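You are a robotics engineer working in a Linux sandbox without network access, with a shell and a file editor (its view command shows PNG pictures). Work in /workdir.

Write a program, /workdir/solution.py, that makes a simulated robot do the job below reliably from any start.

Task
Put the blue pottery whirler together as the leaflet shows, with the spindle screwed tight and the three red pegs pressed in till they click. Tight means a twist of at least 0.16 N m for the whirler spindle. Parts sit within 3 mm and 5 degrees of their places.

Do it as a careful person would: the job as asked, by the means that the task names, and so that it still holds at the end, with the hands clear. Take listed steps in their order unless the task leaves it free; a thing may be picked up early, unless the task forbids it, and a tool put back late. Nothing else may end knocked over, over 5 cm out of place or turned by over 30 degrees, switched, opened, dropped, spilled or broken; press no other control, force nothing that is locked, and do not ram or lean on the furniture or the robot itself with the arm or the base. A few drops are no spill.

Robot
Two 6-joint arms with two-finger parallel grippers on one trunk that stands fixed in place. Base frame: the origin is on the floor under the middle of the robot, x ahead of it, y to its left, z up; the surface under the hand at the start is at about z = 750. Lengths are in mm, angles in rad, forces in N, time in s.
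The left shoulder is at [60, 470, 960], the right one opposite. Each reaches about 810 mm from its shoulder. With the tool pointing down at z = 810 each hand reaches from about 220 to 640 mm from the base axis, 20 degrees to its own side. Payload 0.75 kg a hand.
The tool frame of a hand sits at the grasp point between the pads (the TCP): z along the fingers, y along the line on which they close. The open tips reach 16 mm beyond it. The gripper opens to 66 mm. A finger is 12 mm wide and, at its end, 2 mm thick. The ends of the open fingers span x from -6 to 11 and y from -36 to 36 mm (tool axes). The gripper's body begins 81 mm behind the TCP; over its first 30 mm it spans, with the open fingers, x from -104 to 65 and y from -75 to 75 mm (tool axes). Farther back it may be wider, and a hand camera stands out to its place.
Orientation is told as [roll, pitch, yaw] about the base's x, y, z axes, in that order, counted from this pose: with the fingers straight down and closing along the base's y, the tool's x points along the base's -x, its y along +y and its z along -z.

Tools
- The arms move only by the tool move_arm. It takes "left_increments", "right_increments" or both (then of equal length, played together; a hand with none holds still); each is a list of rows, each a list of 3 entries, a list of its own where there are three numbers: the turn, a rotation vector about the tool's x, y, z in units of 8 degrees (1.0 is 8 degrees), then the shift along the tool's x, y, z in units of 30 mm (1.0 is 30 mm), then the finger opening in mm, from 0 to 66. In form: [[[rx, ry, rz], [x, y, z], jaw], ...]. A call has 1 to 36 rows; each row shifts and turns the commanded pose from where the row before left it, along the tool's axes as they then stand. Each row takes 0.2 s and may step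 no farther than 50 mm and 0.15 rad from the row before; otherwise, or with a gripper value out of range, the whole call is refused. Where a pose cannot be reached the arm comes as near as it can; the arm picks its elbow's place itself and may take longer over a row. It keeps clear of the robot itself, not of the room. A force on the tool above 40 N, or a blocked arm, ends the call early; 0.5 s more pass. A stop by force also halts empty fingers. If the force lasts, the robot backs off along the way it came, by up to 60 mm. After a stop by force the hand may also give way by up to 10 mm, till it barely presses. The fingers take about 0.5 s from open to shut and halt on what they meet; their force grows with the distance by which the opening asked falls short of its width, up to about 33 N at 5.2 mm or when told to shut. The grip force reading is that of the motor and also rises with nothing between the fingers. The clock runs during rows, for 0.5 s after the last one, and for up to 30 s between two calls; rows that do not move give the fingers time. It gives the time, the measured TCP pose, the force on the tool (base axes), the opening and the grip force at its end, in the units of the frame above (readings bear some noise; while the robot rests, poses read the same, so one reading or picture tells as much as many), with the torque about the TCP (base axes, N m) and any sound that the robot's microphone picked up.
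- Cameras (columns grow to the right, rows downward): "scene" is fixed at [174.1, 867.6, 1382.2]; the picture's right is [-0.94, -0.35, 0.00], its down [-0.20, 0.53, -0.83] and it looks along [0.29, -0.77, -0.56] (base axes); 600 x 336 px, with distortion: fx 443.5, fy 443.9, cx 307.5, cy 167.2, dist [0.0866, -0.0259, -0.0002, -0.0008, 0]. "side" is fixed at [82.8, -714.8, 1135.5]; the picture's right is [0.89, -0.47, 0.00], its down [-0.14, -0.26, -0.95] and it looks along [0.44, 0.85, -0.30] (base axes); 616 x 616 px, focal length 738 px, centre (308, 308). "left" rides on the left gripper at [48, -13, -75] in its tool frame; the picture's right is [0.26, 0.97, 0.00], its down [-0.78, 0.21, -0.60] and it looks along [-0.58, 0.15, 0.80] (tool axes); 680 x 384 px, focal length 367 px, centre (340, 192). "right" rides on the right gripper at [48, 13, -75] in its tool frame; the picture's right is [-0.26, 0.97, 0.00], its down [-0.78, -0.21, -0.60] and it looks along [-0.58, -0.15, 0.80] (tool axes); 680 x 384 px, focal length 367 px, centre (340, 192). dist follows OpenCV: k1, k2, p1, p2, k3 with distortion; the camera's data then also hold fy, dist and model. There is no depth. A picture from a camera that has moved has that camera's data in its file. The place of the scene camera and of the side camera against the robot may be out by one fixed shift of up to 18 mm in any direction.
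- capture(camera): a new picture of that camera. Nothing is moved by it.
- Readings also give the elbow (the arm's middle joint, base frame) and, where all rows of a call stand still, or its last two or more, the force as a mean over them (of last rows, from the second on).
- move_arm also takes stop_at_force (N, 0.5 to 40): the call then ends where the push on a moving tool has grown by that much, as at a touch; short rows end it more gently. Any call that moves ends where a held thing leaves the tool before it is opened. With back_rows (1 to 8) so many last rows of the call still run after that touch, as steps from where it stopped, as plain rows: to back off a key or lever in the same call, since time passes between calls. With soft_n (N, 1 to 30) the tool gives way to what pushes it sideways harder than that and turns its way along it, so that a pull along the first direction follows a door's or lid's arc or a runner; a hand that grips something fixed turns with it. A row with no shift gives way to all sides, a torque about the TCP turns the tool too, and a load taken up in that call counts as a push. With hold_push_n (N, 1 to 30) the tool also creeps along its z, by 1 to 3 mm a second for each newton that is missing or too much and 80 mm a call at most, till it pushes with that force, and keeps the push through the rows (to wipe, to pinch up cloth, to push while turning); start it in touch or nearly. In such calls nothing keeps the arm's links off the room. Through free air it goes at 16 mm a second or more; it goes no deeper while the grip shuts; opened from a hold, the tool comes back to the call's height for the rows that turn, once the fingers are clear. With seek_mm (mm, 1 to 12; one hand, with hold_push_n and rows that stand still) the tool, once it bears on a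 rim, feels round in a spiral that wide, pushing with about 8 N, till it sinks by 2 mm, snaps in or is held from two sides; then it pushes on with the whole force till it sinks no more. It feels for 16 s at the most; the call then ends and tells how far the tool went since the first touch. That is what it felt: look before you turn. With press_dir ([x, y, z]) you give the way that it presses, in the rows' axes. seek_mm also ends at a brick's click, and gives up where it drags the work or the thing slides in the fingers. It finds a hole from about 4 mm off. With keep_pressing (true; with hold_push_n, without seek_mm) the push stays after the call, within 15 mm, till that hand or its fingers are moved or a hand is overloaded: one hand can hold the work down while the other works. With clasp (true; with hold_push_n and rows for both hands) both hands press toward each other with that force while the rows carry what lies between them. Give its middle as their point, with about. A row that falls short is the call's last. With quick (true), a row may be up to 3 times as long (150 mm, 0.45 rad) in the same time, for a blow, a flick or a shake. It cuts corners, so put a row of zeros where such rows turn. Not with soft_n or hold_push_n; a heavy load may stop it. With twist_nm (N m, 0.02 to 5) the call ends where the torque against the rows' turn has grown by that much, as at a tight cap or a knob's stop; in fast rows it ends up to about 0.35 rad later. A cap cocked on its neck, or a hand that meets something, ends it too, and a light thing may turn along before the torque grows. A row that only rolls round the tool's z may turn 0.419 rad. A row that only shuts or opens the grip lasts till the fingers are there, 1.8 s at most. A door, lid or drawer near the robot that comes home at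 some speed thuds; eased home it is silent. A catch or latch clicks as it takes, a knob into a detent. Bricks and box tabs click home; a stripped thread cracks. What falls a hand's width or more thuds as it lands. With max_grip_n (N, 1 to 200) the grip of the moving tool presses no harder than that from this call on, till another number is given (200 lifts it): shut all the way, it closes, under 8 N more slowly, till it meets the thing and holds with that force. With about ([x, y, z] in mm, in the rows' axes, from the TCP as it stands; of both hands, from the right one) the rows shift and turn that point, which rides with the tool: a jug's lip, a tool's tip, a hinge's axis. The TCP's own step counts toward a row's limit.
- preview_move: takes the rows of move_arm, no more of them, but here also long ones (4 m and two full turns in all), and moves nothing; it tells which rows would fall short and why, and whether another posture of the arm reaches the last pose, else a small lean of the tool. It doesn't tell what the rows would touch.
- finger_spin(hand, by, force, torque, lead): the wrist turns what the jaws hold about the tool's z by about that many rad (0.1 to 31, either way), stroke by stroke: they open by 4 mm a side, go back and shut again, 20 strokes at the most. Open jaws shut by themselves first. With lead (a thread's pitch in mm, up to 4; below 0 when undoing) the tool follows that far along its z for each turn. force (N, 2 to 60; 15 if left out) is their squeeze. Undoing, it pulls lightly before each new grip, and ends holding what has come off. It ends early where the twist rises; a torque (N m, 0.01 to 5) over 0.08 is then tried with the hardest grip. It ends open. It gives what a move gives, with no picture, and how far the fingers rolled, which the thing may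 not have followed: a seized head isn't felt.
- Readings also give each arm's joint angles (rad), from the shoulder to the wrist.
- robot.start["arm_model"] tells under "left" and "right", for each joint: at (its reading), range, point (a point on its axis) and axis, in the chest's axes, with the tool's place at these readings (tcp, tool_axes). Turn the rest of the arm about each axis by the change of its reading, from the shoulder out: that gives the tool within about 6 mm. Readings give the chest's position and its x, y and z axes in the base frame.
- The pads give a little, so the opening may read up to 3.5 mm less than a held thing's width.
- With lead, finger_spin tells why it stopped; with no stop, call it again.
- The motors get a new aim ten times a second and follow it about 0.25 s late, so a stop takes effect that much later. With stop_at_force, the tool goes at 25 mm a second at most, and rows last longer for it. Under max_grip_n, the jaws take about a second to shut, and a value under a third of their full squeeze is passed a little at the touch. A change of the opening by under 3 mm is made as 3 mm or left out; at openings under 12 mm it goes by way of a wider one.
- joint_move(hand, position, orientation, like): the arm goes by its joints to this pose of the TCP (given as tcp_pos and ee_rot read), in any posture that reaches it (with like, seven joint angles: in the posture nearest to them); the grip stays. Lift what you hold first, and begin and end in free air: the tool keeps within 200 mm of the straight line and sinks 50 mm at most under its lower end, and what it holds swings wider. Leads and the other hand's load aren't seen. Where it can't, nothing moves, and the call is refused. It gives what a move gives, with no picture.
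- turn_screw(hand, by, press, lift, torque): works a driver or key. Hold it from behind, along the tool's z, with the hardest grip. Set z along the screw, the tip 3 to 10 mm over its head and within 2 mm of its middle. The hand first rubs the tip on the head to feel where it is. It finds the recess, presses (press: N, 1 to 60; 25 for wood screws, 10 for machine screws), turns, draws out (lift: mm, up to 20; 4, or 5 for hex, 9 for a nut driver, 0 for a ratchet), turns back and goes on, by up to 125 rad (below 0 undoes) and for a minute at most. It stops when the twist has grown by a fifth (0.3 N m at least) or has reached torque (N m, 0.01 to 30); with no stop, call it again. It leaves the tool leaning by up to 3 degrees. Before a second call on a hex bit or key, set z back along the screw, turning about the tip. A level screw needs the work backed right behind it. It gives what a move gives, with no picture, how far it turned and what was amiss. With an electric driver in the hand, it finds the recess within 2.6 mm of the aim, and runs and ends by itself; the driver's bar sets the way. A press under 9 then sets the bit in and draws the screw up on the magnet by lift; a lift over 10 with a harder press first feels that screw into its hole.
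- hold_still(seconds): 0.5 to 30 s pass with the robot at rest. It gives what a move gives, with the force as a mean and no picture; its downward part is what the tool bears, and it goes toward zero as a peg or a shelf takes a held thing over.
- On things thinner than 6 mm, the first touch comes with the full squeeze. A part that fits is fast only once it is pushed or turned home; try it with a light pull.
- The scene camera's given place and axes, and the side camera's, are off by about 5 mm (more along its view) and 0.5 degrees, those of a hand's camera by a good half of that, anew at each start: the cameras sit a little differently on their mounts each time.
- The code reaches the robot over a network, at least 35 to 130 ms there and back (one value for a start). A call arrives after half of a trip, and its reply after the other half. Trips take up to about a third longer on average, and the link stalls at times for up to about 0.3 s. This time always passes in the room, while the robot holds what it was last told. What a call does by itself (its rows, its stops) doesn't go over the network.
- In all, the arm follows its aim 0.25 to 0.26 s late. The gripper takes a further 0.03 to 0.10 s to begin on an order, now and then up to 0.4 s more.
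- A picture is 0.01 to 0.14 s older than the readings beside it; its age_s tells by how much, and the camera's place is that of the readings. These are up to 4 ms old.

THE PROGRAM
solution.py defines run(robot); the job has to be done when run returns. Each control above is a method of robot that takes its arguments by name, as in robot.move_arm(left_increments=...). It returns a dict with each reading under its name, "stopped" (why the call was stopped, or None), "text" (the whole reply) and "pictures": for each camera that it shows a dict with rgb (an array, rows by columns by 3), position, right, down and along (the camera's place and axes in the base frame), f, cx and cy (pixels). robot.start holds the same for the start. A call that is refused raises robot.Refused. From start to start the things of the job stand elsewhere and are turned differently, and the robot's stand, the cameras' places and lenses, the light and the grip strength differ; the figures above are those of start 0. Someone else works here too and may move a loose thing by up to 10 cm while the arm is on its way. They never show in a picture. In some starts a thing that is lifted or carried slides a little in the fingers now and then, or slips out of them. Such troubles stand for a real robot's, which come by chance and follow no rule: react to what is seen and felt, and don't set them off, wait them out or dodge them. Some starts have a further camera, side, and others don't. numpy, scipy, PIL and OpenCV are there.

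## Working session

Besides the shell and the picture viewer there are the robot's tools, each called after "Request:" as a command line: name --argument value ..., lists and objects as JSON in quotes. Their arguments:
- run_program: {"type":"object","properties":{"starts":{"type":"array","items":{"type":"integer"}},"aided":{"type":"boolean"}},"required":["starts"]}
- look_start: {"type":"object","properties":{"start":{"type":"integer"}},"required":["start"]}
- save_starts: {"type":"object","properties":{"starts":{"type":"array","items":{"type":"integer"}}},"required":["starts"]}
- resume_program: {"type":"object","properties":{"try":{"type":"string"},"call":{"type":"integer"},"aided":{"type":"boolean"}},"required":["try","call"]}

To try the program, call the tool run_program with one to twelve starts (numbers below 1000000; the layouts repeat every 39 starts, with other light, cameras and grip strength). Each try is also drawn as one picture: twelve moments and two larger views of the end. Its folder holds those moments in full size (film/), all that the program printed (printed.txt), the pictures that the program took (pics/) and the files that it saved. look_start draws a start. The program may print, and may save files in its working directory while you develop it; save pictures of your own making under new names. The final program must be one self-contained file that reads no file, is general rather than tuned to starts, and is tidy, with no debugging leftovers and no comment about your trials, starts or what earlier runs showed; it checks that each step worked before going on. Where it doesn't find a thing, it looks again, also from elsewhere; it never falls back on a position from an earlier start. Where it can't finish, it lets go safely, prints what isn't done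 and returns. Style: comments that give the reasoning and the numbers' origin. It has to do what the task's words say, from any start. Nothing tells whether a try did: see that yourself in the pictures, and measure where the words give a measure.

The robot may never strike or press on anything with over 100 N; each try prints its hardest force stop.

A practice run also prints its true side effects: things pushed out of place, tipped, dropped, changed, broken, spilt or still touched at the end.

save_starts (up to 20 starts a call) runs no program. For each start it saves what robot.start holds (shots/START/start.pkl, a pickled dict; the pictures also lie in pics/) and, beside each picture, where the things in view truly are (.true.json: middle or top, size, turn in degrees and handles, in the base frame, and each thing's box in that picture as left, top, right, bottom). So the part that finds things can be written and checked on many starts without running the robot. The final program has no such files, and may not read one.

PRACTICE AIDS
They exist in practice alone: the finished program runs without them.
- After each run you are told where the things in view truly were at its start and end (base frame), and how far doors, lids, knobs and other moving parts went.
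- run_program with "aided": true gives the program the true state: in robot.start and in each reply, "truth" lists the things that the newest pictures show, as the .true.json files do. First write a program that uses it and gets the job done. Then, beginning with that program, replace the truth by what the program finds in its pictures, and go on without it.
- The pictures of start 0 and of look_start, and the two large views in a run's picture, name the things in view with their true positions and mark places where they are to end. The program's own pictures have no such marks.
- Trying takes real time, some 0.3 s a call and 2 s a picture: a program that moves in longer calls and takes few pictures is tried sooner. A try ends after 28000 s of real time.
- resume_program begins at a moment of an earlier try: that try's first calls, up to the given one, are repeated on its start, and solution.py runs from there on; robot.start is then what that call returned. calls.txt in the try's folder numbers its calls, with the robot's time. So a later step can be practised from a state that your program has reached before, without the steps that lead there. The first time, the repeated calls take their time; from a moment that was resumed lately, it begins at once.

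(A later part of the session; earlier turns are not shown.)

```bash
cd /workdir && ls && wc -l src/* && cat build.sh && cat src/p0* src/p1*
```

```text
__pycache__
build.sh
dev
pics
runs
shots
solution.py
src
src_v1
src_v2
src_v3
src_v3b
src_v4
start0
   132 src/p0_base.py
    81 src/p1_kin.py
   243 src/p2_shapes.py
   273 src/p3_vision.py
   138 src/p4_room.py
   132 src/p5_arm.py
   386 src/p6_eyes.py
   162 src/p7_plan.py
   203 src/p8_hands.py
   528 src/p9_job.py
  2278 total
#!/bin/bash
# build.sh experiment.py -> solution.py with tracing ; build.sh -> final
cd /workdir
if [ -n "$1" ]; then cat src/p?_*.py dev/trace.py $1 > solution.py; else cat src/p?_*.py | grep -v '^ *TRACE(' > solution.py; fi
python3 -m py_compile solution.py
"""Put the pottery whirler together as its leaflet shows.

Order of the leaflet: foot, spindle (screwed in), washer, ball ring, washer,
head, three pegs (pressed in).

The arms are soft and their readings are degrees off, so the program first
calibrates each arm and its camera by looking at the foot from several sides.
Parts are found by fitting the edges of their models to the hand cameras'
pictures: on the table before each grip, in the fingers before each fitting,
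and on the whirler afterwards. Lengths are in mm, angles in rad, forces in N.
A pose is a 4 x 4 matrix in the base frame; most helpers take stacks of them.
"""
import copy
import itertools

import cv2
import numpy as np
from numpy.linalg import inv, norm
from scipy.spatial.transform import Rotation

X, Y, Z = np.eye(3)
DEG = np.pi / 180
TABLE = 750.0  # The task's table height; calibration makes it exact by definition.


class Trouble(Exception):
    """A step did not work out; the caller looks again and retries, or gives up."""


class Lost(Exception):
    """The job cannot be finished."""


class Missing(Trouble):
    """A part has to be looked for anew."""

    def __init__(self, thing, why='is not where it was'):
        super().__init__(f'the {thing.shape.name} {why}')
        self.thing = thing


# ------------------------------------------------------------------ geometry

def unit(v):
    return v / np.maximum(norm(v, axis=-1, keepdims=True), 1e-12)


def shift(v):
    v = np.asarray(v, float)
    pose = np.tile(np.eye(4), v.shape[:-1] + (1, 1))
    pose[..., :3, 3] = v
    return pose


def turn(axis, angle=1.0):
    vector = np.asarray(axis, float) * np.asarray(angle, float)[..., None]
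    pose = shift(np.zeros(vector.shape))
    matrices = Rotation.from_rotvec(vector.reshape(-1, 3)).as_matrix()
    pose[..., :3, :3] = matrices.reshape(vector.shape + (3,))
    return pose


def frame(axes, origin):
    """The pose whose axes are nearest to the given (rounded) columns."""
    u, _, vt = np.linalg.svd(axes)
    pose = shift(origin)
    pose[:3, :3] = u @ vt
    return pose


def spot(pose):
    return pose[..., :3, 3]


def carry(pose, points):
    return points @ np.swapaxes(pose[..., :3, :3], -1, -2) + pose[..., None, :3, 3]


def nudge(pose, step):
    """Shift a pose by step[:3] and turn it about its origin by step[3:] (base axes)."""
    moved = turn(step[..., 3:]) @ pose
    moved[..., :3, 3] = spot(pose) + step[..., :3]
    return moved


def between(start, end):
    """The step with which nudge takes start to end."""
    matrices = end[..., :3, :3] @ np.swapaxes(start[..., :3, :3], -1, -2)
    vector = Rotation.from_matrix(matrices.reshape(-1, 3, 3)).as_rotvec()
    return np.concatenate([spot(end) - spot(start), vector.reshape(matrices.shape[:-1])], -1)


def aligned(place, pose):
    """place, turned about its own z to be as like pose as it can be."""
    m = inv(place) @ pose
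    return place @ turn(Z, np.arctan2(m[1, 0] - m[0, 1], m[0, 0] + m[1, 1]))


def lean(pose):
    """The angle between a pose's z and the vertical."""
    return np.arccos(np.clip(pose[..., 2, 2], -1, 1))


def apart(a, b):
    """The level distance between points."""
    return norm((a - b)[..., :2], axis=-1)


def grid(*axes):
    return np.stack(np.meshgrid(*axes, indexing='ij'), -1).reshape(-1, len(axes)).astype(float)


def spread(reach, step):
    """Evenly spaced values from -reach to reach, 0 among them."""
    count = int(reach / step + 1e-6)
    return np.arange(-count, count + 1) * step


def around(count):
    return np.arange(count) * 2 * np.pi / count


def scattered(total, count):
    """Up to count indices, spread by the golden ratio so that no pattern is missed."""
    return np.unique(np.int32(np.arange(count) * 0.618034 % 1 * total))


def circle(radius, height, count):
    angles = around(count)
    return np.c_[radius * np.cos(angles), radius * np.sin(angles), np.full(count, float(height))]


# ---------------------------------------------------------------- kinematics

# Link lengths, the upper arm's built-in bend and the ranges are those of
# robot.start["arm_model"]. The elbow is kept from stretching and the wrist from
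# straightening, because near those singular postures the arm does not follow well.
UPPER_ARM, BEND, FOREARM, HAND = 305.85, 0.196, 300.0, 199.7
LOWEST = np.array([-1.7, -1.6, 0.55, -2.7, 0.28, -2.95])
HIGHEST = np.array([1.7, 1.2, 2.7, 2.7, 2.05, 2.95])
FINGERS_DOWN = turn(Y, np.pi)

# How far an arm may be from its model: joint zeros (the task speaks of 2 to 6
# degrees in all), the camera on its mount (half of 5 mm and 0.5 degrees, with a
# reserve), and the shoulder against the table.
ERROR_SIZES = np.r_[np.array([1.5, 1.5, 1.5, 3, 2, 2.5]) * DEG, [3.0] * 3, [0.3 * DEG] * 3, 1.0, 1.0, 3.0, [0.2 * DEG] * 2, 1e-5]


class Chain:
    """One arm's geometry: as the robot reckons it, and as calibration finds it."""

    def __init__(self, name):
        self.side = s = {'left': -1.0, 'right': 1.0}[name]
        self.shoulder = shift([60, -470 * s, 960])
        # The camera's place on the gripper, as given in the task.
        axes = [[-0.256 * s, 0.9667, 0], [-0.7756, -0.2054 * s, -0.597], [-0.577, -0.1528 * s, 0.8023]]
        self.mount = frame(np.transpose(axes), [48.2, 12.8 * s, -74.7])
        self.error = np.zeros(len(ERROR_SIZES))
        self.shunned = []  # Tool poses that have led to trouble.

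    def links(self, q):
        """Elbow, wrist and tool, from the shoulder."""
        upper = turn(Z, self.side * q[..., 0]) @ turn(Y, q[..., 1] + BEND)
        elbow = upper @ shift(Z * UPPER_ARM) @ turn(Y, q[..., 2] - BEND)
        wrist = elbow @ shift(Z * FOREARM) @ turn(Z, self.side * q[..., 3])
        tool = wrist @ turn(Y, q[..., 4]) @ turn(Z, self.side * q[..., 5]) @ shift(Z * HAND)
        return elbow, wrist, tool

    def angles(self, tool):
        """The inverse of links (elbow up, wrist bent forward), and whether it reaches."""
        wrist = spot(tool) - HAND * tool[..., :3, 2]
        cosine = ((wrist ** 2).sum(-1) - UPPER_ARM ** 2 - FOREARM ** 2) / (2 * UPPER_ARM * FOREARM)
        fold = np.arccos(np.clip(cosine, -1, 1))
        waist = np.arctan2(wrist[..., 1], wrist[..., 0])
        pitch = (np.arctan2(norm(wrist[..., :2], axis=-1), wrist[..., 2])
                 - np.arctan2(FOREARM * np.sin(fold), UPPER_ARM + FOREARM * np.cos(fold)))
        rest = turn(Y, -pitch - fold) @ turn(Z, -waist) @ tool
        return np.stack([self.side * waist, pitch - BEND, fold + BEND,
                         self.side * np.arctan2(rest[..., 1, 2], rest[..., 0, 2]), lean(rest),
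                         self.side * np.arctan2(rest[..., 2, 1], -rest[..., 2, 0])], -1)

    def told(self, q):
        """The tool pose that the robot would report at these joint readings."""
        return self.shoulder @ self.links(q)[2]

    def untold(self, pose):
        return self.angles(inv(self.shoulder) @ pose)

    def base(self, error=None):
        return nudge(self.shoulder, (self.error if error is None else error)[12:])

    def tool(self, q, error=None):
        """Where the tool truly is at these joint readings."""
        error = self.error if error is None else error
        return self.base(error) @ self.links(q + error[:6])[2]

    def lens(self, error=None):
        """The camera in the tool's frame."""
        return nudge(self.mount, (self.error if error is None else error)[6:12])

    def camera(self, q, error=None):
        return self.tool(q, error) @ self.lens(error)

    def solve(self, tool):
        """The joint readings at which the tool truly has this pose."""
        return self.angles(inv(self.base()) @ tool) - self.error[:6]

    def leeway(self, q):
        """How far inside the allowed ranges a posture lies; below 0 it is out."""
        room = np.minimum(q - LOWEST, HIGHEST - q).min(-1)
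        return np.where(q[..., 2] + self.error[2] > BEND + 0.2, room, -1.0)
```

```bash
cd /workdir && cat src/p4* src/p5*
```

```text
# ------------------------------------------------------------- keeping clear

class Thing:
    """A part and where it is believed to be."""

    def __init__(self, shape, pose):
        self.shape, self.pose = shape, pose

    @property
    def middle(self):
        return carry(self.pose, self.shape.middle[None])[0]

    def distance(self, points):
        """Exact enough within 25 mm; farther off, the distance to a ball or box round it."""
        distance = norm(points - self.middle, axis=-1) - self.shape.radius
        near = distance < 100
        if near.any():
            local = carry(inv(self.pose), points[near])
            boxed = np.maximum(self.shape.low - local, local - self.shape.high).max(-1)
            boxed[boxed < 25] = self.shape.distance(local[boxed < 25])
            distance[near] = boxed
        return distance


def finger_points():
    """Points all over a finger's wedge, closest together at its tip."""
    tips, roots = WEDGE[[0, 1, 4, 5]], WEDGE[[2, 3, 6, 7]]
    rings = tips + (roots - tips) * (np.array([0, 3, 6, 9, 12.5, 16, 20, 24, 29, 35, 42, 50, 58, 68, 78]) / 78)[:, None, None]
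    return np.concatenate([rings, (rings[:, :2] + rings[:, 2:]) / 2], 1).reshape(-1, 3)


FINGER = np.r_[finger_points(), LUMP]
# The gripper's body in the tool's frame, measured with the other hand's camera:
# the fingers' rail, the camera, the large box opposite it, and the wrist.
BOX = grid([-116, -88, -62], [-24, 0, 24], [-98, -120, -142])
BODY = np.r_[grid([-29, 0, 29], spread(74, 18.5), [-77]), grid([-29, 29], spread(74, 37), [-104]),
             grid([44, 65], [-32, 0, 32], [-74, -96]), BOX, circle(32, -135, 6), circle(32, -170, 6)]
BODY_MARGIN = 7.0  # Covers the gaps between the body's points.
MARGIN = 22.0      # The room kept on the way: a fast arm cuts corners and trails by a centimetre.


def off_line(points, start, end):
    """Distances of points from stretches (one stretch for each set of points)."""
    run, points = (end - start)[:, None], points - start[:, None]
    share = np.clip((points * run).sum(-1) / (run * run).sum(-1), 0, 1)
    return norm(points - share[..., None] * run, axis=-1)


def off_platform(points):
    """The robot's own platform ends at x = 165 and is 100 higher than the table."""
    return np.maximum(points[..., 0] - 165, points[..., 2] - TABLE - 100)


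class Room:
    """What stands on the table, and how a hand gets past it."""

    def __init__(self, things=(), unknown=0.0, wall=None):
        self.things, self.chance = list(things), np.random.default_rng(1)
        self.unknown = unknown  # Things not yet found, or moved since, may lie this high anywhere.
        self.wall = wall        # Till the leaflet is found, it may rise anywhere beyond this x.

    def of(self, shape):
        return [thing for thing in self.things if thing.shape is shape]

    def distance(self, points, table=True):
        x, _, z = np.moveaxis(points, -1, 0)
        distance = off_platform(points) - 5
        if table:
            # Fingers may come closer to the table than to things: a touch there does no harm.
            # The layer in which unknown things may lie is not forbidden, but counts as tight.
            height = z - TABLE + 2 + np.clip(z - TABLE + 2, 0, 4)
            distance = np.minimum(distance, np.maximum(height - self.unknown, height * MARGIN / (MARGIN + self.unknown)))
        if self.wall and not self.of(LEAFLET):
            distance = np.minimum(distance, (self.wall - x) * np.cos(30 * DEG) + (z - TABLE) * np.sin(30 * DEG))
        for thing in self.things:
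            distance = np.minimum(distance, thing.distance(points))
        return distance

    def clearance(self, arm, q, jaw, load=None):
        """For each posture, the least room round arm, fingers and load."""
        elbow, wrist, tool = (arm.base() @ link for link in arm.links(q + arm.error[:6]))
        forearm = spot(wrist)[:, None] + (spot(elbow) - spot(wrist))[:, None] * np.array([[0], [0.2], [0.4]])
        fingers = both_fingers(FINGER, np.reshape(jaw, (-1, 1, 1)))
        points = [np.concatenate([carry(tool, finger) for finger in fingers], 1), carry(tool, BODY), forearm]
        margins = [0, BODY_MARGIN, 50]
        if load:
            points, margins = points + [carry(tool @ load.pose, load.shape.skin)], margins + [0]
        margins = np.repeat(margins, [len(part[0]) for part in points])
        room = (self.distance(np.concatenate(points, 1)) - margins).min(1)
        # The gripper must also stay off its own forearm, upper arm and shoulder, and
        # the robot will not bring it within 22 of the platform, by its own reckoning.
        shoulder = np.tile(spot(arm.shoulder), (len(q), 1))
        barred = ((off_line(carry(tool, BOX), spot(elbow), spot(wrist)).min(1) < 42)
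                  | (off_line(points[1], shoulder, spot(elbow)).min(1) < 70)
                  | (off_line(points[1], shoulder, shoulder - 110 * Z).min(1) < 95)
                  | (off_platform(carry(arm.told(q), BODY)).min(1) < 22))
        return np.where(barred | (arm.leeway(q) < -0.05), -1, room)

    def ways(self, arm, goal):
        """Ways to try: straight in the joints, arching up from the shoulder, or backing into the open first."""
        yield [goal]
        for rise, fold in grid([0.12, 0.25, 0.4], [1, 0]):
            high = np.clip(np.array([arm.q, goal]) + [0, -rise, fold * rise, 0, 0, 0], LOWEST, HIGHEST)
            yield from ([high.mean(0), goal], [high[0], goal], [high[1], goal], [*high, goal])
        exits = []
        for end in (arm.q, goal):
            near = np.clip(end + self.chance.normal(size=(120, 6)) * 55 / LEVERS, LOWEST, HIGHEST)
            room = [np.minimum(self.clearance(arm, end + share * (near - end), arm.width, arm.load), 70 * share)
                    for share in (0.25, 0.5, 1)]
            exits.append(near[np.argsort(-np.sum(room, 0))[:3]])
        for first, last in itertools.product(*exits):
            middle = (first + last) / 2
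            yield from ([first, last, goal], [first, np.r_[middle[0], PARKED[1:3], middle[3:]], last, goal],
                        [first, np.r_[first[0], PARKED[1:]], np.r_[last[0], PARKED[1:]], last, goal])

    def route(self, arm, goal):
        """Postures that lead the arm to goal and the pace that suits them, or None.

        Near a tight end the way may be as tight. Where no way has the full margin,
        half of it will do for an arm that goes slowly.
        """
        ends = self.clearance(arm, np.array([arm.q, goal]), arm.width, arm.load) - 2.5
        for margin, pace in ((MARGIN, 30 if arm.load else 44), (MARGIN / 2, 14)):
            for way in self.ways(arm, goal):
                steps = np.concatenate([np.linspace(a, b, 3 + int(np.abs((b - a) * LEVERS).sum() / margin))
                                        for a, b in zip([arm.q] + way, way)])
                from_ends = np.abs((steps[:, None] - [arm.q, goal]) * LEVERS).max(2)
                needed = np.minimum(margin, (ends + margin / 150 * from_ends).min(1))
                if all((self.clearance(arm, steps[part], arm.width, arm.load) >= needed[part]).all()
                       for part in (slice(2, None, 4), slice(None))):
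                    return way, pace
        return None


LEVERS = np.array([500, 500, 380, 180, 200, 100])  # Roughly how far the gripper goes per rad of each joint.
PARKED = np.array([0.0, -0.5, 2.0, 0.0, 1.6, 0.0])  # Hand high in front of its own shoulder.


# ---------------------------------------------------------------- arm control

# Measured on the joints: friction holds each one still until its aim is
# DEADBAND away, gravity draws it SAG off its aim, and each new aim lands JITTER
# off at random.
DEADBAND = np.array([5, 12.8, 6.5, 4, 2, 8]) / 1000
SAG = np.array([0, 12, -7, 0, 4, 0]) / 1000
JITTER = 0.003
STIFFNESS = np.array([150, 265, 215, 50, 95, 15]) * 1000.0  # N mm per rad: motor torque against lag.


class Arm(Chain):
    """Drives one arm along joint paths, making up for friction and sag."""

    def __init__(self, robot, name):
        super().__init__(name)
        self.robot, self.name = robot, name
        self.jaw, self.sag, self.deadband = OPEN, SAG, DEADBAND
        self.other = None
        self.clicked = False  # Whether a click has been heard since the last grip.
        self.load = self.hold = None  # What the fingers hold (its pose in the tool's frame), and how.
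        self.wood = np.array([0.42, 0.13])  # The table's tints in this camera, till they are measured.
        self.read(robot.start)
        self.aim = self.q.copy()

    def read(self, reply):
        told = shift(reply[self.name + '_tcp_pos'])
        told[:3, :3] = Rotation.from_euler('xyz', reply[self.name + '_ee_rot']).as_matrix()
        self.q = self.untold(told @ FINGERS_DOWN)
        self.width = reply[self.name + '_width']
        self.force, self.twist = np.array(reply[self.name + '_contact_force']), reply[self.name + '_torque'][2]
        self.reply = reply

    def report(self, reply):
        """A resting arm creeps too, so each reply is read for both."""
        self.read(reply)
        self.other.read(reply)
        self.clicked |= any(sound in str(reply.get('heard')) for sound in ('click', 'snap'))

    @property
    def pose(self):
        return self.tool(self.q)

    def rows(self, poses):
        """move_arm rows that lead through these commanded poses."""
        steps = between(np.eye(4), inv(poses[:-1]) @ poses[1:])
        return [[(step[3:] / (8 * DEG)).tolist(), (step[:3] / 30).tolist(), float(self.jaw)] for step in steps]

    def play(self, aims, **options):
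        """Send joint aims as rows; tells whether all of them ran."""
        rows = self.rows(self.told(np.array([self.aim, *aims])))
        for first in range(0, len(rows), 36):
            self.report(self.robot.move_arm(**{self.name + '_increments': rows[first:first + 36]}, **options))
            if self.reply['stopped']:
                self.aim = self.q.copy()  # A stop leaves the command where the arm is.
                return False
        self.aim = np.array(aims[-1])
        return True

    def paced(self, start, end, pace):
        """Aims from start to end, at most pace mm and pace / 330 rad apart."""
        fine = self.told(np.linspace(start, end, 20))
        steps = between(fine[:-1], fine[1:])
        effort = 19 * max(norm(steps[:, :3], axis=1).max(), 330 * norm(steps[:, 3:], axis=1).max()) / pace
        if effort < 3:
            return list(np.linspace(start, end, int(effort) + 2)[1:])
        speeds = np.r_[0.4, np.ones(int(effort)), 0.5, 0.2]  # Ease in and out, so nothing swings.
        return list(start + np.outer(np.cumsum(speeds) / speeds.sum(), end - start))

    def go(self, path, pace, free=True, bend=0.0):
        """Go through these postures (free: touching nothing)."""
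        aims, here, aim = [], self.q, self.aim
        for goal in path:
            # A moving joint's aim leads by the deadband; a resting one's sits in its middle.
            way = np.sign(goal - here) * (np.abs(goal - here) > 0.001)
            lead = way * self.deadband - self.sag + bend
            aims += self.paced(aim, goal + lead, pace)
            here, aim = goal, goal + lead
        before = self.q
        if not self.play(aims):
            raise Trouble(self.reply['stopped'])
        if free:
            # What a joint has fallen short by tells its sag and friction in this posture.
            short = np.clip(goal - self.q, -0.012, 0.012) * (way != 0)
            stuck = np.abs(self.q - before) < 0.001
            short = np.where(stuck, way * np.maximum(np.abs(short), 0.004), short)
            self.sag = np.clip(self.sag - 0.38 * short, -0.06, 0.06)
            self.deadband = np.clip(self.deadband + 0.15 * short * way, 0.6 * DEADBAND, 1.7 * DEADBAND)

    def levers(self, point):
        """For each joint, how a point of the tool shifts and turns per rad."""
        return between(self.pose @ shift(point), self.tool(self.q + 1e-4 * np.eye(6)) @ shift(point)) / 1e-4

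    def settle(self, goal, point=(0, 0, 0), within=0.7, tries=10, height=1.0, free=True):
        """Inch on till a point of the tool is where goal has it; gives what is left of the way.

        Each joint that is moved adds its jitter, so only those are moved that gain more than
        they risk. A degree of turn counts as half a millimetre, a millimetre of height as height.
        """
        scale, tip = np.diag([1, 1, height] + [0.5 / DEG] * 3), shift(point)
        for attempt in range(tries + 1):
            miss = between(self.pose @ tip, goal @ tip) @ scale
            if norm(miss) < within or attempt == tries:
                return miss
            levers, choices = (self.levers(point) @ scale).T, []
            for chosen in grid(*[(0, 1)] * 6)[1:]:
                steps = np.linalg.lstsq(levers * chosen, miss, rcond=0.02)[0]
                risk = (chosen * (JITTER * norm(levers, axis=0)) ** 2).sum()
                choices.append((norm(miss - levers @ steps) ** 2 + 0.4 * risk, steps))
            self.go([self.q + min(choices, key=lambda choice: choice[0])[1]], 15, free)

    def steer(self, point, step, force):
        """Shift a point of the tool a little by the shoulder, whose jitter is nearly vertical, and the smooth wrist."""
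        levers = self.levers(point)[:, :3].T * [0, 1, 0, 1, 1, 0]
        self.go([self.q + np.linalg.pinv(levers, 0.05) @ step], 4, False, self.bend(force, point))

    def grip(self, jaw, rows=3, **options):
        """Set the fingers and give them time."""
        self.jaw = jaw
        return self.play([self.aim] * rows, **options)

    def bend(self, force, point):
        """How far beyond the joints their aims must lie for a point of the tool to push with this force."""
        return self.levers(point)[:, :3] @ force / STIFFNESS

    def roll(self, goal, step, **options):
        """Turn the wrist's last joint alone to this aim; tells whether it ran unstopped."""
        aims = np.tile(self.aim, (int(abs(goal - self.aim[5]) / step) + 1, 1))
        aims[:, 5] = np.linspace(self.aim[5], goal, len(aims) + 1)[1:]
        return self.play(aims, **options)
```

```bash
cd /workdir && cat src/p7* src/p8*
```

```text
# ------------------------------------------------------------ planning grips

class Hold:
    """One way to pinch a part, given in the part's frame; it may be spun about the part's axis.

    The pinched point is at height on that axis, and the tool is tilted about the
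    line of the pinch. thickness lies between the pads, each finger stays gap off
    it on the way there, and the tips reach depth beyond it. Where room is short,
    the hand comes in off centre (slide) or across (skew), and the closing fingers
    bring the part round.
    """

    def __init__(self, thickness, gap, depth, height, tilt, slide=0.0, skew=0.0, cost=0.0, lengthwise=0):
        self.thickness, self.pad = thickness, np.array([PAD_X, 0, FINGERTIP - depth])
        self.jaw = thickness + 2 * gap + 0.4 * abs(skew)
        self.cost = cost + 0.25 * abs(slide) + 0.05 * abs(skew)
        pinch = turn(X, np.pi / 2 * lengthwise) @ FINGERS_DOWN @ turn(Y, tilt * DEG) @ shift(-self.pad)
        self.tool = shift(height * Z) @ pinch
        self.entry = shift(height * Z) @ turn(X, skew * DEG) @ shift(slide * Y) @ pinch

    def suits(self, shape):
        """Whether the fingers miss the rest of the part, on the way in and when shut."""
        way = self.entry @ shift(np.outer([0, -8, -16, -24], Z))
        fingers = [carry(way[:, None], both_fingers(FINGER, self.jaw)), carry(self.tool, both_fingers(FINGER, self.thickness + 4))]
        return min(shape.distance(points).min() for points in fingers) > 0.9


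def both_ways(*sizes):
    return np.unique(np.r_[sizes, np.negative(sizes)])


def pin_holds(thickness, gap, depth, heights, cost=0.0):
    """Spindle and pegs lie flat and end upright, so a tool tilted by about 45 degrees to their
    axis is equally far from the vertical at both ends of the way. Larger tilts serve to
    lay them down elsewhere."""
    plain = grid(heights, both_ways(42, 46, 50, 55, 60, 66, 78, 90, 104, 118, 132), [0], [0])
    tilts = both_ways(46, 60, 75, 90, 105, 120, 134)
    awkward = np.r_[grid(heights, tilts, both_ways(gap - 2), [0]), grid(heights[:1], tilts, [0], both_ways(18, 36))]
    return [Hold(thickness, gap, depth, *way, cost + 0.02 * abs(way[0] - heights[0])) for way in np.r_[plain, awkward]]


def ring_holds(height):
    """On its post a ring is pinched deep; on the table there is room for the very tips only.

    The camera looks 37 degrees off the tool's axis, and places a ring best from straight above.
    """
    return [Hold(38, 7, depth, height, tilt, cost=cost + 0.8 * np.sin((tilt + 37) * DEG) ** 2)
            for depth, cost in ((height + 0.5, 0), (1.7, 1)) for tilt in both_ways(0, 8, 16, 24, 32, 40, 46)]


HOLDS = {
    SPINDLE: pin_holds(16, 8, 4.5, [4, 14, 24]) + pin_holds(34.6, 6, 5, [-20], 1.0),
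    PEG: pin_holds(16, 7, 3.2, [5, 11]) + [Hold(42, 6, 3.5, 0, 0, cost=0.5, lengthwise=way) for way in (-1, 1)],
    WASHER: ring_holds(3.5),
    BALL_RING: ring_holds(4.0),
    # The spokes leave room for 8 mm of fingertip beside the hub.
    HEAD: [Hold(42, 6, 7.5, HEAD_TOP, tilt) for tilt in both_ways(0, 4, 8)],
    FOOT: [Hold(48, 8, 4, 37, tilt) for tilt in both_ways(0, 10, 20, 30, 40, 50)],
}
HOLDS = {shape: [hold for hold in holds if hold.suits(shape)] for shape, holds in HOLDS.items()}
LAST_LOOK = shift([14, 0, -70])  # From here, in the frame of a grip, the part shows whole.
DETOUR = 2.5  # The cost of laying a part down and taking it anew, on the scale of effort.


def effort(arm, tools, jaws, things, askew=0.4):
    """How awkward tool poses are (inf: impossible), with the ways back along the tool and straight up."""
    costs = np.full(tools.shape[:-2], np.inf)
    # Fingers that close askew to the table would scrape it with one tip.
    chosen = (tools[..., 2, 2] < -0.3) & (np.abs(tools[..., 2, 1]) < askew)
    tools, jaws = tools[chosen], np.broadcast_to(jaws, chosen.shape)[chosen]
    if len(tools):
        q = arm.solve(np.array([tools, tools @ shift(-20 * Z), shift(55 * Z) @ tools, tools @ LAST_LOOK]))
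        leeway, room = arm.leeway(q).min(0), Room(things)
        least = np.where((leeway > 0) & (np.abs(q - q[0]).max((0, 2)) < 0.7), 7.0, 0.0)
        for postures, opening, reserve in zip(q, (jaws, jaws, jaws, np.full(len(jaws), OPEN)), (0, 0, 3, 3)):
            good = least > 0.6
            if good.any():
                least[good] = np.minimum(least[good], room.clearance(arm, postures[good], opening[good]) - reserve)
        # Hand and things are placed to about 2 mm each, so less than 4 of room is a gamble.
        cost = (0.12 * (7 - least) + 0.45 * np.maximum(4 - least, 0) + 3 * np.maximum(0.25 - leeway, 0)
                + 3 * np.abs(tools[:, 2, 1]) + 0.15 * np.abs(q[0, :, 3]) + 1.3 * (np.pi - lean(tools)) ** 2)
        for shunned in arm.shunned:
            cost += 1.5 * np.exp(-((between(shunned, tools) / np.repeat([10, 0.3], 3)) ** 2).sum(1))
        costs[chosen] = np.where(least > 0.6, cost, np.inf)
    return costs


def best_spins(arm, count, poses, grips, jaws, things, askew=0.4):
    """For each pose of a part and each grip: the least effort, and which of count spins about its axis gives it."""
    spins = turn(Z, around(count))
    costs = effort(arm, poses[:, None, None] @ spins @ np.array(grips)[:, None], np.array(jaws)[:, None], things, askew)
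    return costs.min(2), spins[costs.argmin(2)]


def free_places(arms, things, shape, count=20):
    """Poses in which a part could lie free on the table or the board, first those that both hands reach best."""
    room, poses = Room(things), shape.poses(around(12) if shape in (PEG, SPINDLE) else [0.0])[::len(shape.rests)]
    # The table is a rectangle that begins 390 or more in front of the leaflet, so what lies
    # between the things on it is table too.
    sides = np.concatenate([carry(thing.pose, thing.shape.skin)[:, 1] for thing in things])
    places = grid(room.of(LEAFLET)[0].pose[0, 3] + np.arange(shape.radius - 385, -70, 14),
                  np.arange(sides.min() + shape.radius, sides.max() - shape.radius, 14), [TABLE])
    for board in room.of(BOARD) if shape is not HEAD else []:
        places = np.r_[places, carry(board.pose, grid(spread(120 - shape.radius, 20), [59 - shape.radius], [BOARD_TOP]))]
    poses = shift(places)[:, None] @ poses
    # The room round each pose is taken at the height of the part's top, clear of what it lies on.
    outlines = carry(poses, shape.skin[::4])
    outlines[..., 2] = np.maximum(outlines[..., 2], places[:, 2, None, None] + 14)
    gaps = room.distance(outlines, table=False).min(2) * (room.distance(places + 110 * Z, table=False) > 20)[:, None]
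    reach = np.max([apart(places, spot(arm.shoulder)) for arm in arms], 0)
    chosen = []
    for k in np.argsort(reach - 5 * np.minimum(gaps, 30).mean(1)):
        if len(chosen) < count and gaps[k].max() > 12 and (apart(places[k], places[chosen]) > 45).all():
            chosen.append(k)
    return poses[chosen][gaps[chosen] > 12]


def plan(arms, thing, places, now, later):
    """How to get a part to one of places: arm, hold, its spin, and where to lay the part down first (or None).

    now are the things round it at present, later those when its turn comes.
    """
    def costs(arm, poses, holds, things, grip='tool', askew=0.4):
        grips, jaws = zip(*[(getattr(hold, grip), hold.jaw) for hold in holds])
        return best_spins(arm, 6 if thing.shape is HEAD else 72, poses, grips, jaws, things, askew)

    holds, options = np.array(HOLDS[thing.shape]), []
    own = np.array([hold.cost for hold in holds])
    plain = np.array([np.array_equal(hold.tool, hold.entry) for hold in holds])
    # Holds that differ only in how the hand comes in are alike at the place.
    _, first, alike = np.unique([hold.tool.round(3) for hold in holds], True, True, axis=0)
    alike = alike.ravel()
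    puts = {arm: costs(arm, places, holds[first], later)[0].min(0)[alike] + own for arm in arms}
    for arm in arms:
        usable = np.flatnonzero(np.isfinite(puts[arm]))
        if len(usable):
            (take,), (spins,) = costs(arm, thing.pose[None], holds[usable], later, 'entry')
            k = (take + puts[arm][usable]).argmin()
            options.append((take[k] + puts[arm][usable[k]], arm, holds[usable[k]], spins[k], None))
    if not any(option[0] < 2 + DETOUR for option in options):
        rests = free_places(arms, set(now + later), thing.shape)
        onward = np.full(len(rests), 12.0)  # Even without a way on from there, another place is a gain.
        for arm in arms if len(rests) else []:
            few = np.argsort(puts[arm] + 9 * ~plain)[:6]
            onward = np.minimum(onward, (costs(arm, rests, holds[few], later, askew=0.01)[0] + puts[arm][few]).min(1))
        onward += spot(rests)[:, 2] > TABLE + BOARD_TOP + 4  # From the board a part may roll off.
        for arm in arms if len(rests) else []:
            (take,), (spins,) = costs(arm, thing.pose[None], holds, now, 'entry')
            order = np.argsort(take + own)[:np.isfinite(take).sum()]
            few = order[np.sort(np.unique(alike[order], return_index=True)[1])[:12]]
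            if not len(few):
                continue
            totals = (take + own)[few] + costs(arm, rests, holds[few], now, askew=0.01)[0] + onward[:, None] + DETOUR
            where, k = np.unravel_index(totals.argmin(), totals.shape)
            options.append((totals.min(), arm, holds[few[k]], spins[few[k]], rests[where]))
    total, *best = min(options, key=lambda option: option[0], default=[np.inf])
    TRACE('plan', thing, total, *best)
    if np.isinf(total):
        raise Missing(thing, 'cannot be gripped as it seems to lie')
    return best


# ------------------------------------------------------ taking and laying down

ASTRAY = 5.5  # A load that is this far beside where it was aimed has slid off, not in.


class Hands(Eyes):
    """Takes parts up, lowers them onto things and lets them go."""

    def line(self, arm, goal, pace=20.0, **options):
        """Move the tool straight to a pose."""
        start = arm.pose
        step = between(start, goal)
        shares = np.linspace(0, 1, 2 + int(norm(step[:3]) / 28))[1:]
        arm.go(arm.solve(nudge(start, np.outer(shares, step))), pace, **options)

    def besides(self, thing):
        return [other for other in self.room.things if other is not thing]

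    @staticmethod
    def refit(thing, view, reach=8.0, turns=(0.0,), prior=None):
        """Fit a standing or lying part to a new view, near where it was."""
        poses = nudge(thing.pose, np.outer(turns, np.eye(6)[5]))
        offsets = grid(spread(reach, 1.3), spread(reach, 1.3), [0])
        guess = best_poses([view], thing.shape, poses, offsets, 1.2, 1)[0][1]
        return Fit(thing.shape, guess, [view], resting(thing.shape) if prior is None else prior, 2)

    def grasp(self, arm, thing, hold, spin):
        """Look at a part from close by and grip it."""
        arm.jaw = OPEN
        arm.shunned.append(thing.pose @ spin @ hold.entry)  # Till it has worked.
        self.travel(arm, arm.solve(thing.pose @ spin @ hold.entry @ LAST_LOOK))
        turns = spread(12, 6) * DEG if thing.shape in (PEG, SPINDLE, HEAD) else [0.0]
        view = self.look(arm)
        fit = self.refit(thing, view, turns=turns)
        TRACE('before', thing, fit)
        if thing.shape is PEG and self.refit(Thing(PEG, fit.pose @ END_FOR_END), view, 2).match > fit.match:
            raise Missing(thing, 'seems to lie the other way round')
        if fit.match < 0.5 or fit.tint < 0.45:
            raise Missing(thing)
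        thing.pose = fit.pose if thing.shape is HEAD else aligned(fit.pose, thing.pose)
        goal = thing.pose @ spin @ hold.entry
        arm.jaw = hold.jaw
        self.line(arm, goal @ shift(-18 * Z))
        miss = arm.settle(goal @ shift(-14 * Z), hold.pad, 1.3)
        TRACE('near', miss[:3])
        self.line(arm, goal @ shift(-1 * Z), 8, free=False)
        miss = arm.settle(goal, hold.pad, 1.3, tries=4, free=False)
        TRACE('at', miss[:3], arm.force)
        if norm(miss[:3]) > 4.5:
            raise Trouble(f'the fingers are held up on their way to the {thing.shape.name}')
        arm.grip(0, 4)
        TRACE('gripped', arm.width, between(arm.pose, goal)[:3], arm.force)
        self.room.things.remove(thing)
        # Where the hand has missed its aim, the part lies off it the other way, except between the pads.
        off = spot(inv(arm.pose) @ goal) * [1, 0, 1]
        arm.load, arm.hold, arm.bare_sag = Thing(thing.shape, shift(off) @ inv(spin @ hold.tool)), hold, arm.sag
        arm.load.part, arm.clicked = thing, False
        if not self.holds(arm):
            self.let_go(arm, thing.pose)
            raise Missing(thing, 'is not between the fingers')
        arm.shunned.pop()

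    def take(self, arm, thing, hold, spin):
        self.grasp(arm, thing, hold, spin)
        self.line(arm, shift(55 * Z) @ arm.pose)
        TRACE('lifted', arm.width, arm.force, arm.sag * 1000)
        self.check_grip(arm)

    @staticmethod
    def holds(arm):
        # The pads give by up to 3.5, and a hexagon may turn from its corners onto its flats.
        return -7 < arm.width - arm.hold.thickness < 3.5

    def check_grip(self, arm):
        if not self.holds(arm):
            raise Trouble(f'the {arm.load.shape.name} has slipped')

    @staticmethod
    def see_load(arm, view):
        """Fit the held part to a view; tells whether it has moved. It can only slide or swing between the pads."""
        load, pad = arm.load, arm.hold.pad
        swings = view.tool @ shift(pad) @ turn(Y, spread(20, 4) * DEG) @ shift(-pad) @ load.pose
        rolls = turn(Z, spread(30, 10) * DEG if load.shape is SPINDLE else [0.0])
        offsets = grid(spread(7, 1), [0], spread(6, 1.5)) @ view.tool[:3, :3].T
        # Seen end on, a peg is easily mixed up with the bosses behind it, so its red edges count twice.
        views = [view, view.only('red')] if load.shape is PEG else [view]
        fits = [Fit(load.shape, guess, views, doubt([3, 0.5, 3, 1, 6, 1], view.tool), 1.5)
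                for _, guess in best_poses(views, load.shape, (swings[:, None] @ rolls).reshape(-1, 4, 4), offsets, 0.8)]
        # Mostly it sits as before, so a fit that asks for a change has to be the better by that much.
        before = view.tool @ load.pose
        fits.append(Fit(load.shape, before, views, doubt([0.02] * 6), 1.5))
        fit = max(fits, key=lambda fit: fit.match - norm(between(before, fit.pose) / np.repeat([100, 2], 3)))
        TRACE('load', load, inv(view.tool) @ fit.pose, fit)
        if fit.match < 0.45:
            raise Trouble(f'the {load.shape.name} does not lie in the fingers as it should')
        load.pose = view.load.pose = inv(view.tool) @ fit.pose
        return norm(spot(fit.pose) - spot(before)) > 2.5 or fit.pose[:3, 2] @ before[:3, 2] < np.cos(4 * DEG)

    def best_put(self, arm, places):
        """The one of places that the load is best put at, spun as suits the hand."""
        count = 3 if arm.load.shape is HEAD else 72
        costs, spins = best_spins(arm, count, places, [inv(arm.load.pose)], [arm.hold.jaw], self.room.things)
        if np.isinf(costs.min(initial=np.inf)):
            raise Trouble(f'no way to put the {arm.load.shape.name} down')
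        return places[costs.argmin()] @ spins[costs.argmin(), 0]

    @staticmethod
    def hover(arm, place, point, within):
        """Bring a point of the load to where place has it, or a little over or under."""
        miss = arm.settle(place @ inv(arm.load.pose), carry(arm.load.pose, point[None])[0], within, height=0.35)
        TRACE('hover', miss)

    @staticmethod
    def feel_in(arm, place, point):
        """Lower a point of the load plumb into an opening that it meets at place; gives its offset from there.

        Where the rim holds it up, it feels round in a spiral with a push of a few newtons;
        about 7 N would swing it in the pads. Under a push the arm slides outward more readily
        than inward, so it starts a millimetre toward its shoulder.
        """
        held, inward = carry(arm.load.pose, point[None]), unit((spot(arm.shoulder) - spot(place)) * [1, 1, 0])

        def offset():
            return (carry(arm.pose, held) - carry(place, point[None]))[0]

        here, plumb, stalls, probes = offset(), inward, 0, 0
        # The spindle comes to rest on its thread, only 2 deep.
        while here[2] > -4.5 and norm(here[:2]) < ASTRAY and stalls < {SPINDLE: 3, PEG: 7}.get(arm.load.shape, 12):
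            probe = (0.9 + 0.17 * probes) * carry(turn(Z, 150 * DEG * (stalls - 1)), inward[None])[0] * bool(probes)
            across = (plumb + probe - here) * [1, 1, 0]
            push = (1.5 + 0.15 * stalls) * bool(stalls)
            arm.steer(held[0], across - (1.5 if stalls else 3) * Z, push * (unit(probe) - Z))
            before, here = here, offset()
            if here[2] > before[2] - 0.6:
                stalls, probes = stalls + 1, probes + (here[2] < 3)
            elif probes:
                plumb, probes = here if here[2] < -0.5 else plumb, 0
            TRACE('dip', here, probe[:2], arm.force, arm.width)
        return here

    def lower(self, arm, place, low, step=4.0):
        """Step the load straight down till it is at low over its place or sinks no more; gives its height."""
        def height():
            return spot(arm.pose @ arm.load.pose)[2] - spot(place)[2]

        stalls = 0
        while height() > low and stalls < 3:
            before = height()
            # A stalled step is repeated a little longer, which pushes a few newtons harder.
            aim = max(before - step, low - 2) - 1.5 * stalls
            self.line(arm, shift(aim * Z) @ place @ inv(arm.load.pose), 10, free=False)
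            stalls = stalls + 1 if height() > before - 0.7 else 0
            TRACE('lower', spot(arm.pose @ arm.load.pose) - spot(place), arm.force, arm.width, arm)
        return height()

    def let_go(self, arm, pose):
        """Open the fingers, note the part at pose, and back off along the tool."""
        thing, tool = arm.load.part, arm.pose
        arm.grip(arm.hold.jaw, 4)
        thing.pose, arm.load, arm.sag = pose, None, arm.bare_sag
        self.room.things.append(thing)
        TRACE('released', between(tool, arm.pose)[:3])
        self.line(arm, tool @ shift(-24 * Z), 12)
        arm.jaw = OPEN
        self.line(arm, tool @ LAST_LOOK)

    def lay_down(self, arm, rests):
        """Lay the load on the table, in the handiest of these poses."""
        try:
            rest = self.best_put(arm, rests)
        except Trouble:  # The fingertips reach below the part, so it has to fall the last bit.
            rest = self.best_put(arm, shift(7 * Z) @ rests)
        arm.shunned.append(rest @ inv(arm.load.pose))
        self.travel(arm, arm.solve(shift(50 * Z) @ rest @ inv(arm.load.pose)))
        self.line(arm, shift(14 * Z) @ rest @ inv(arm.load.pose))
        self.lower(arm, rest, 0.0, 7)
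        arm.shunned.pop()
        off = spot(arm.pose @ arm.load.pose) - spot(rest)
        self.let_go(arm, shift(np.r_[off[:2], spot(rests[0] - rest)[2]]) @ rest)

    def empty(self, arm):
        """Lay down whatever the hand still holds; how that sits in the fingers is no longer sure."""
        if arm.load:
            self.lay_down(arm, shift(2 * Z) @ free_places(self.arms, self.room.things, arm.load.shape))

    def back_off(self, arm):
        """After trouble, draw a hand back into the open; gives the part that has slipped out of it, if any."""
        arm.grip(arm.jaw, 2)
        gone = None
        if arm.load and (arm.width < 3 or arm.load.shape is FOOT):
            gone, held = arm.load.part, arm.pose @ arm.load.pose
            gone.pose = shift(spot(held) - spot(gone.pose)) @ gone.pose
            arm.load, arm.sag = None, arm.bare_sag
        if not arm.load and arm.jaw == 0:
            arm.grip(min(arm.width + 14, OPEN))
        for _ in range(2):
            if self.room.clearance(arm, arm.q[None], arm.width, arm.load)[0] < 14:
                # A load may be on the shaft or in a hole; empty fingers leave the way they came.
                goal = shift(40 * Z) @ arm.pose if arm.load else arm.pose @ shift(-35 * Z)
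                if arm.leeway(arm.solve(goal)) > -0.1:
                    self.line(arm, goal, 12)
        return gone
```

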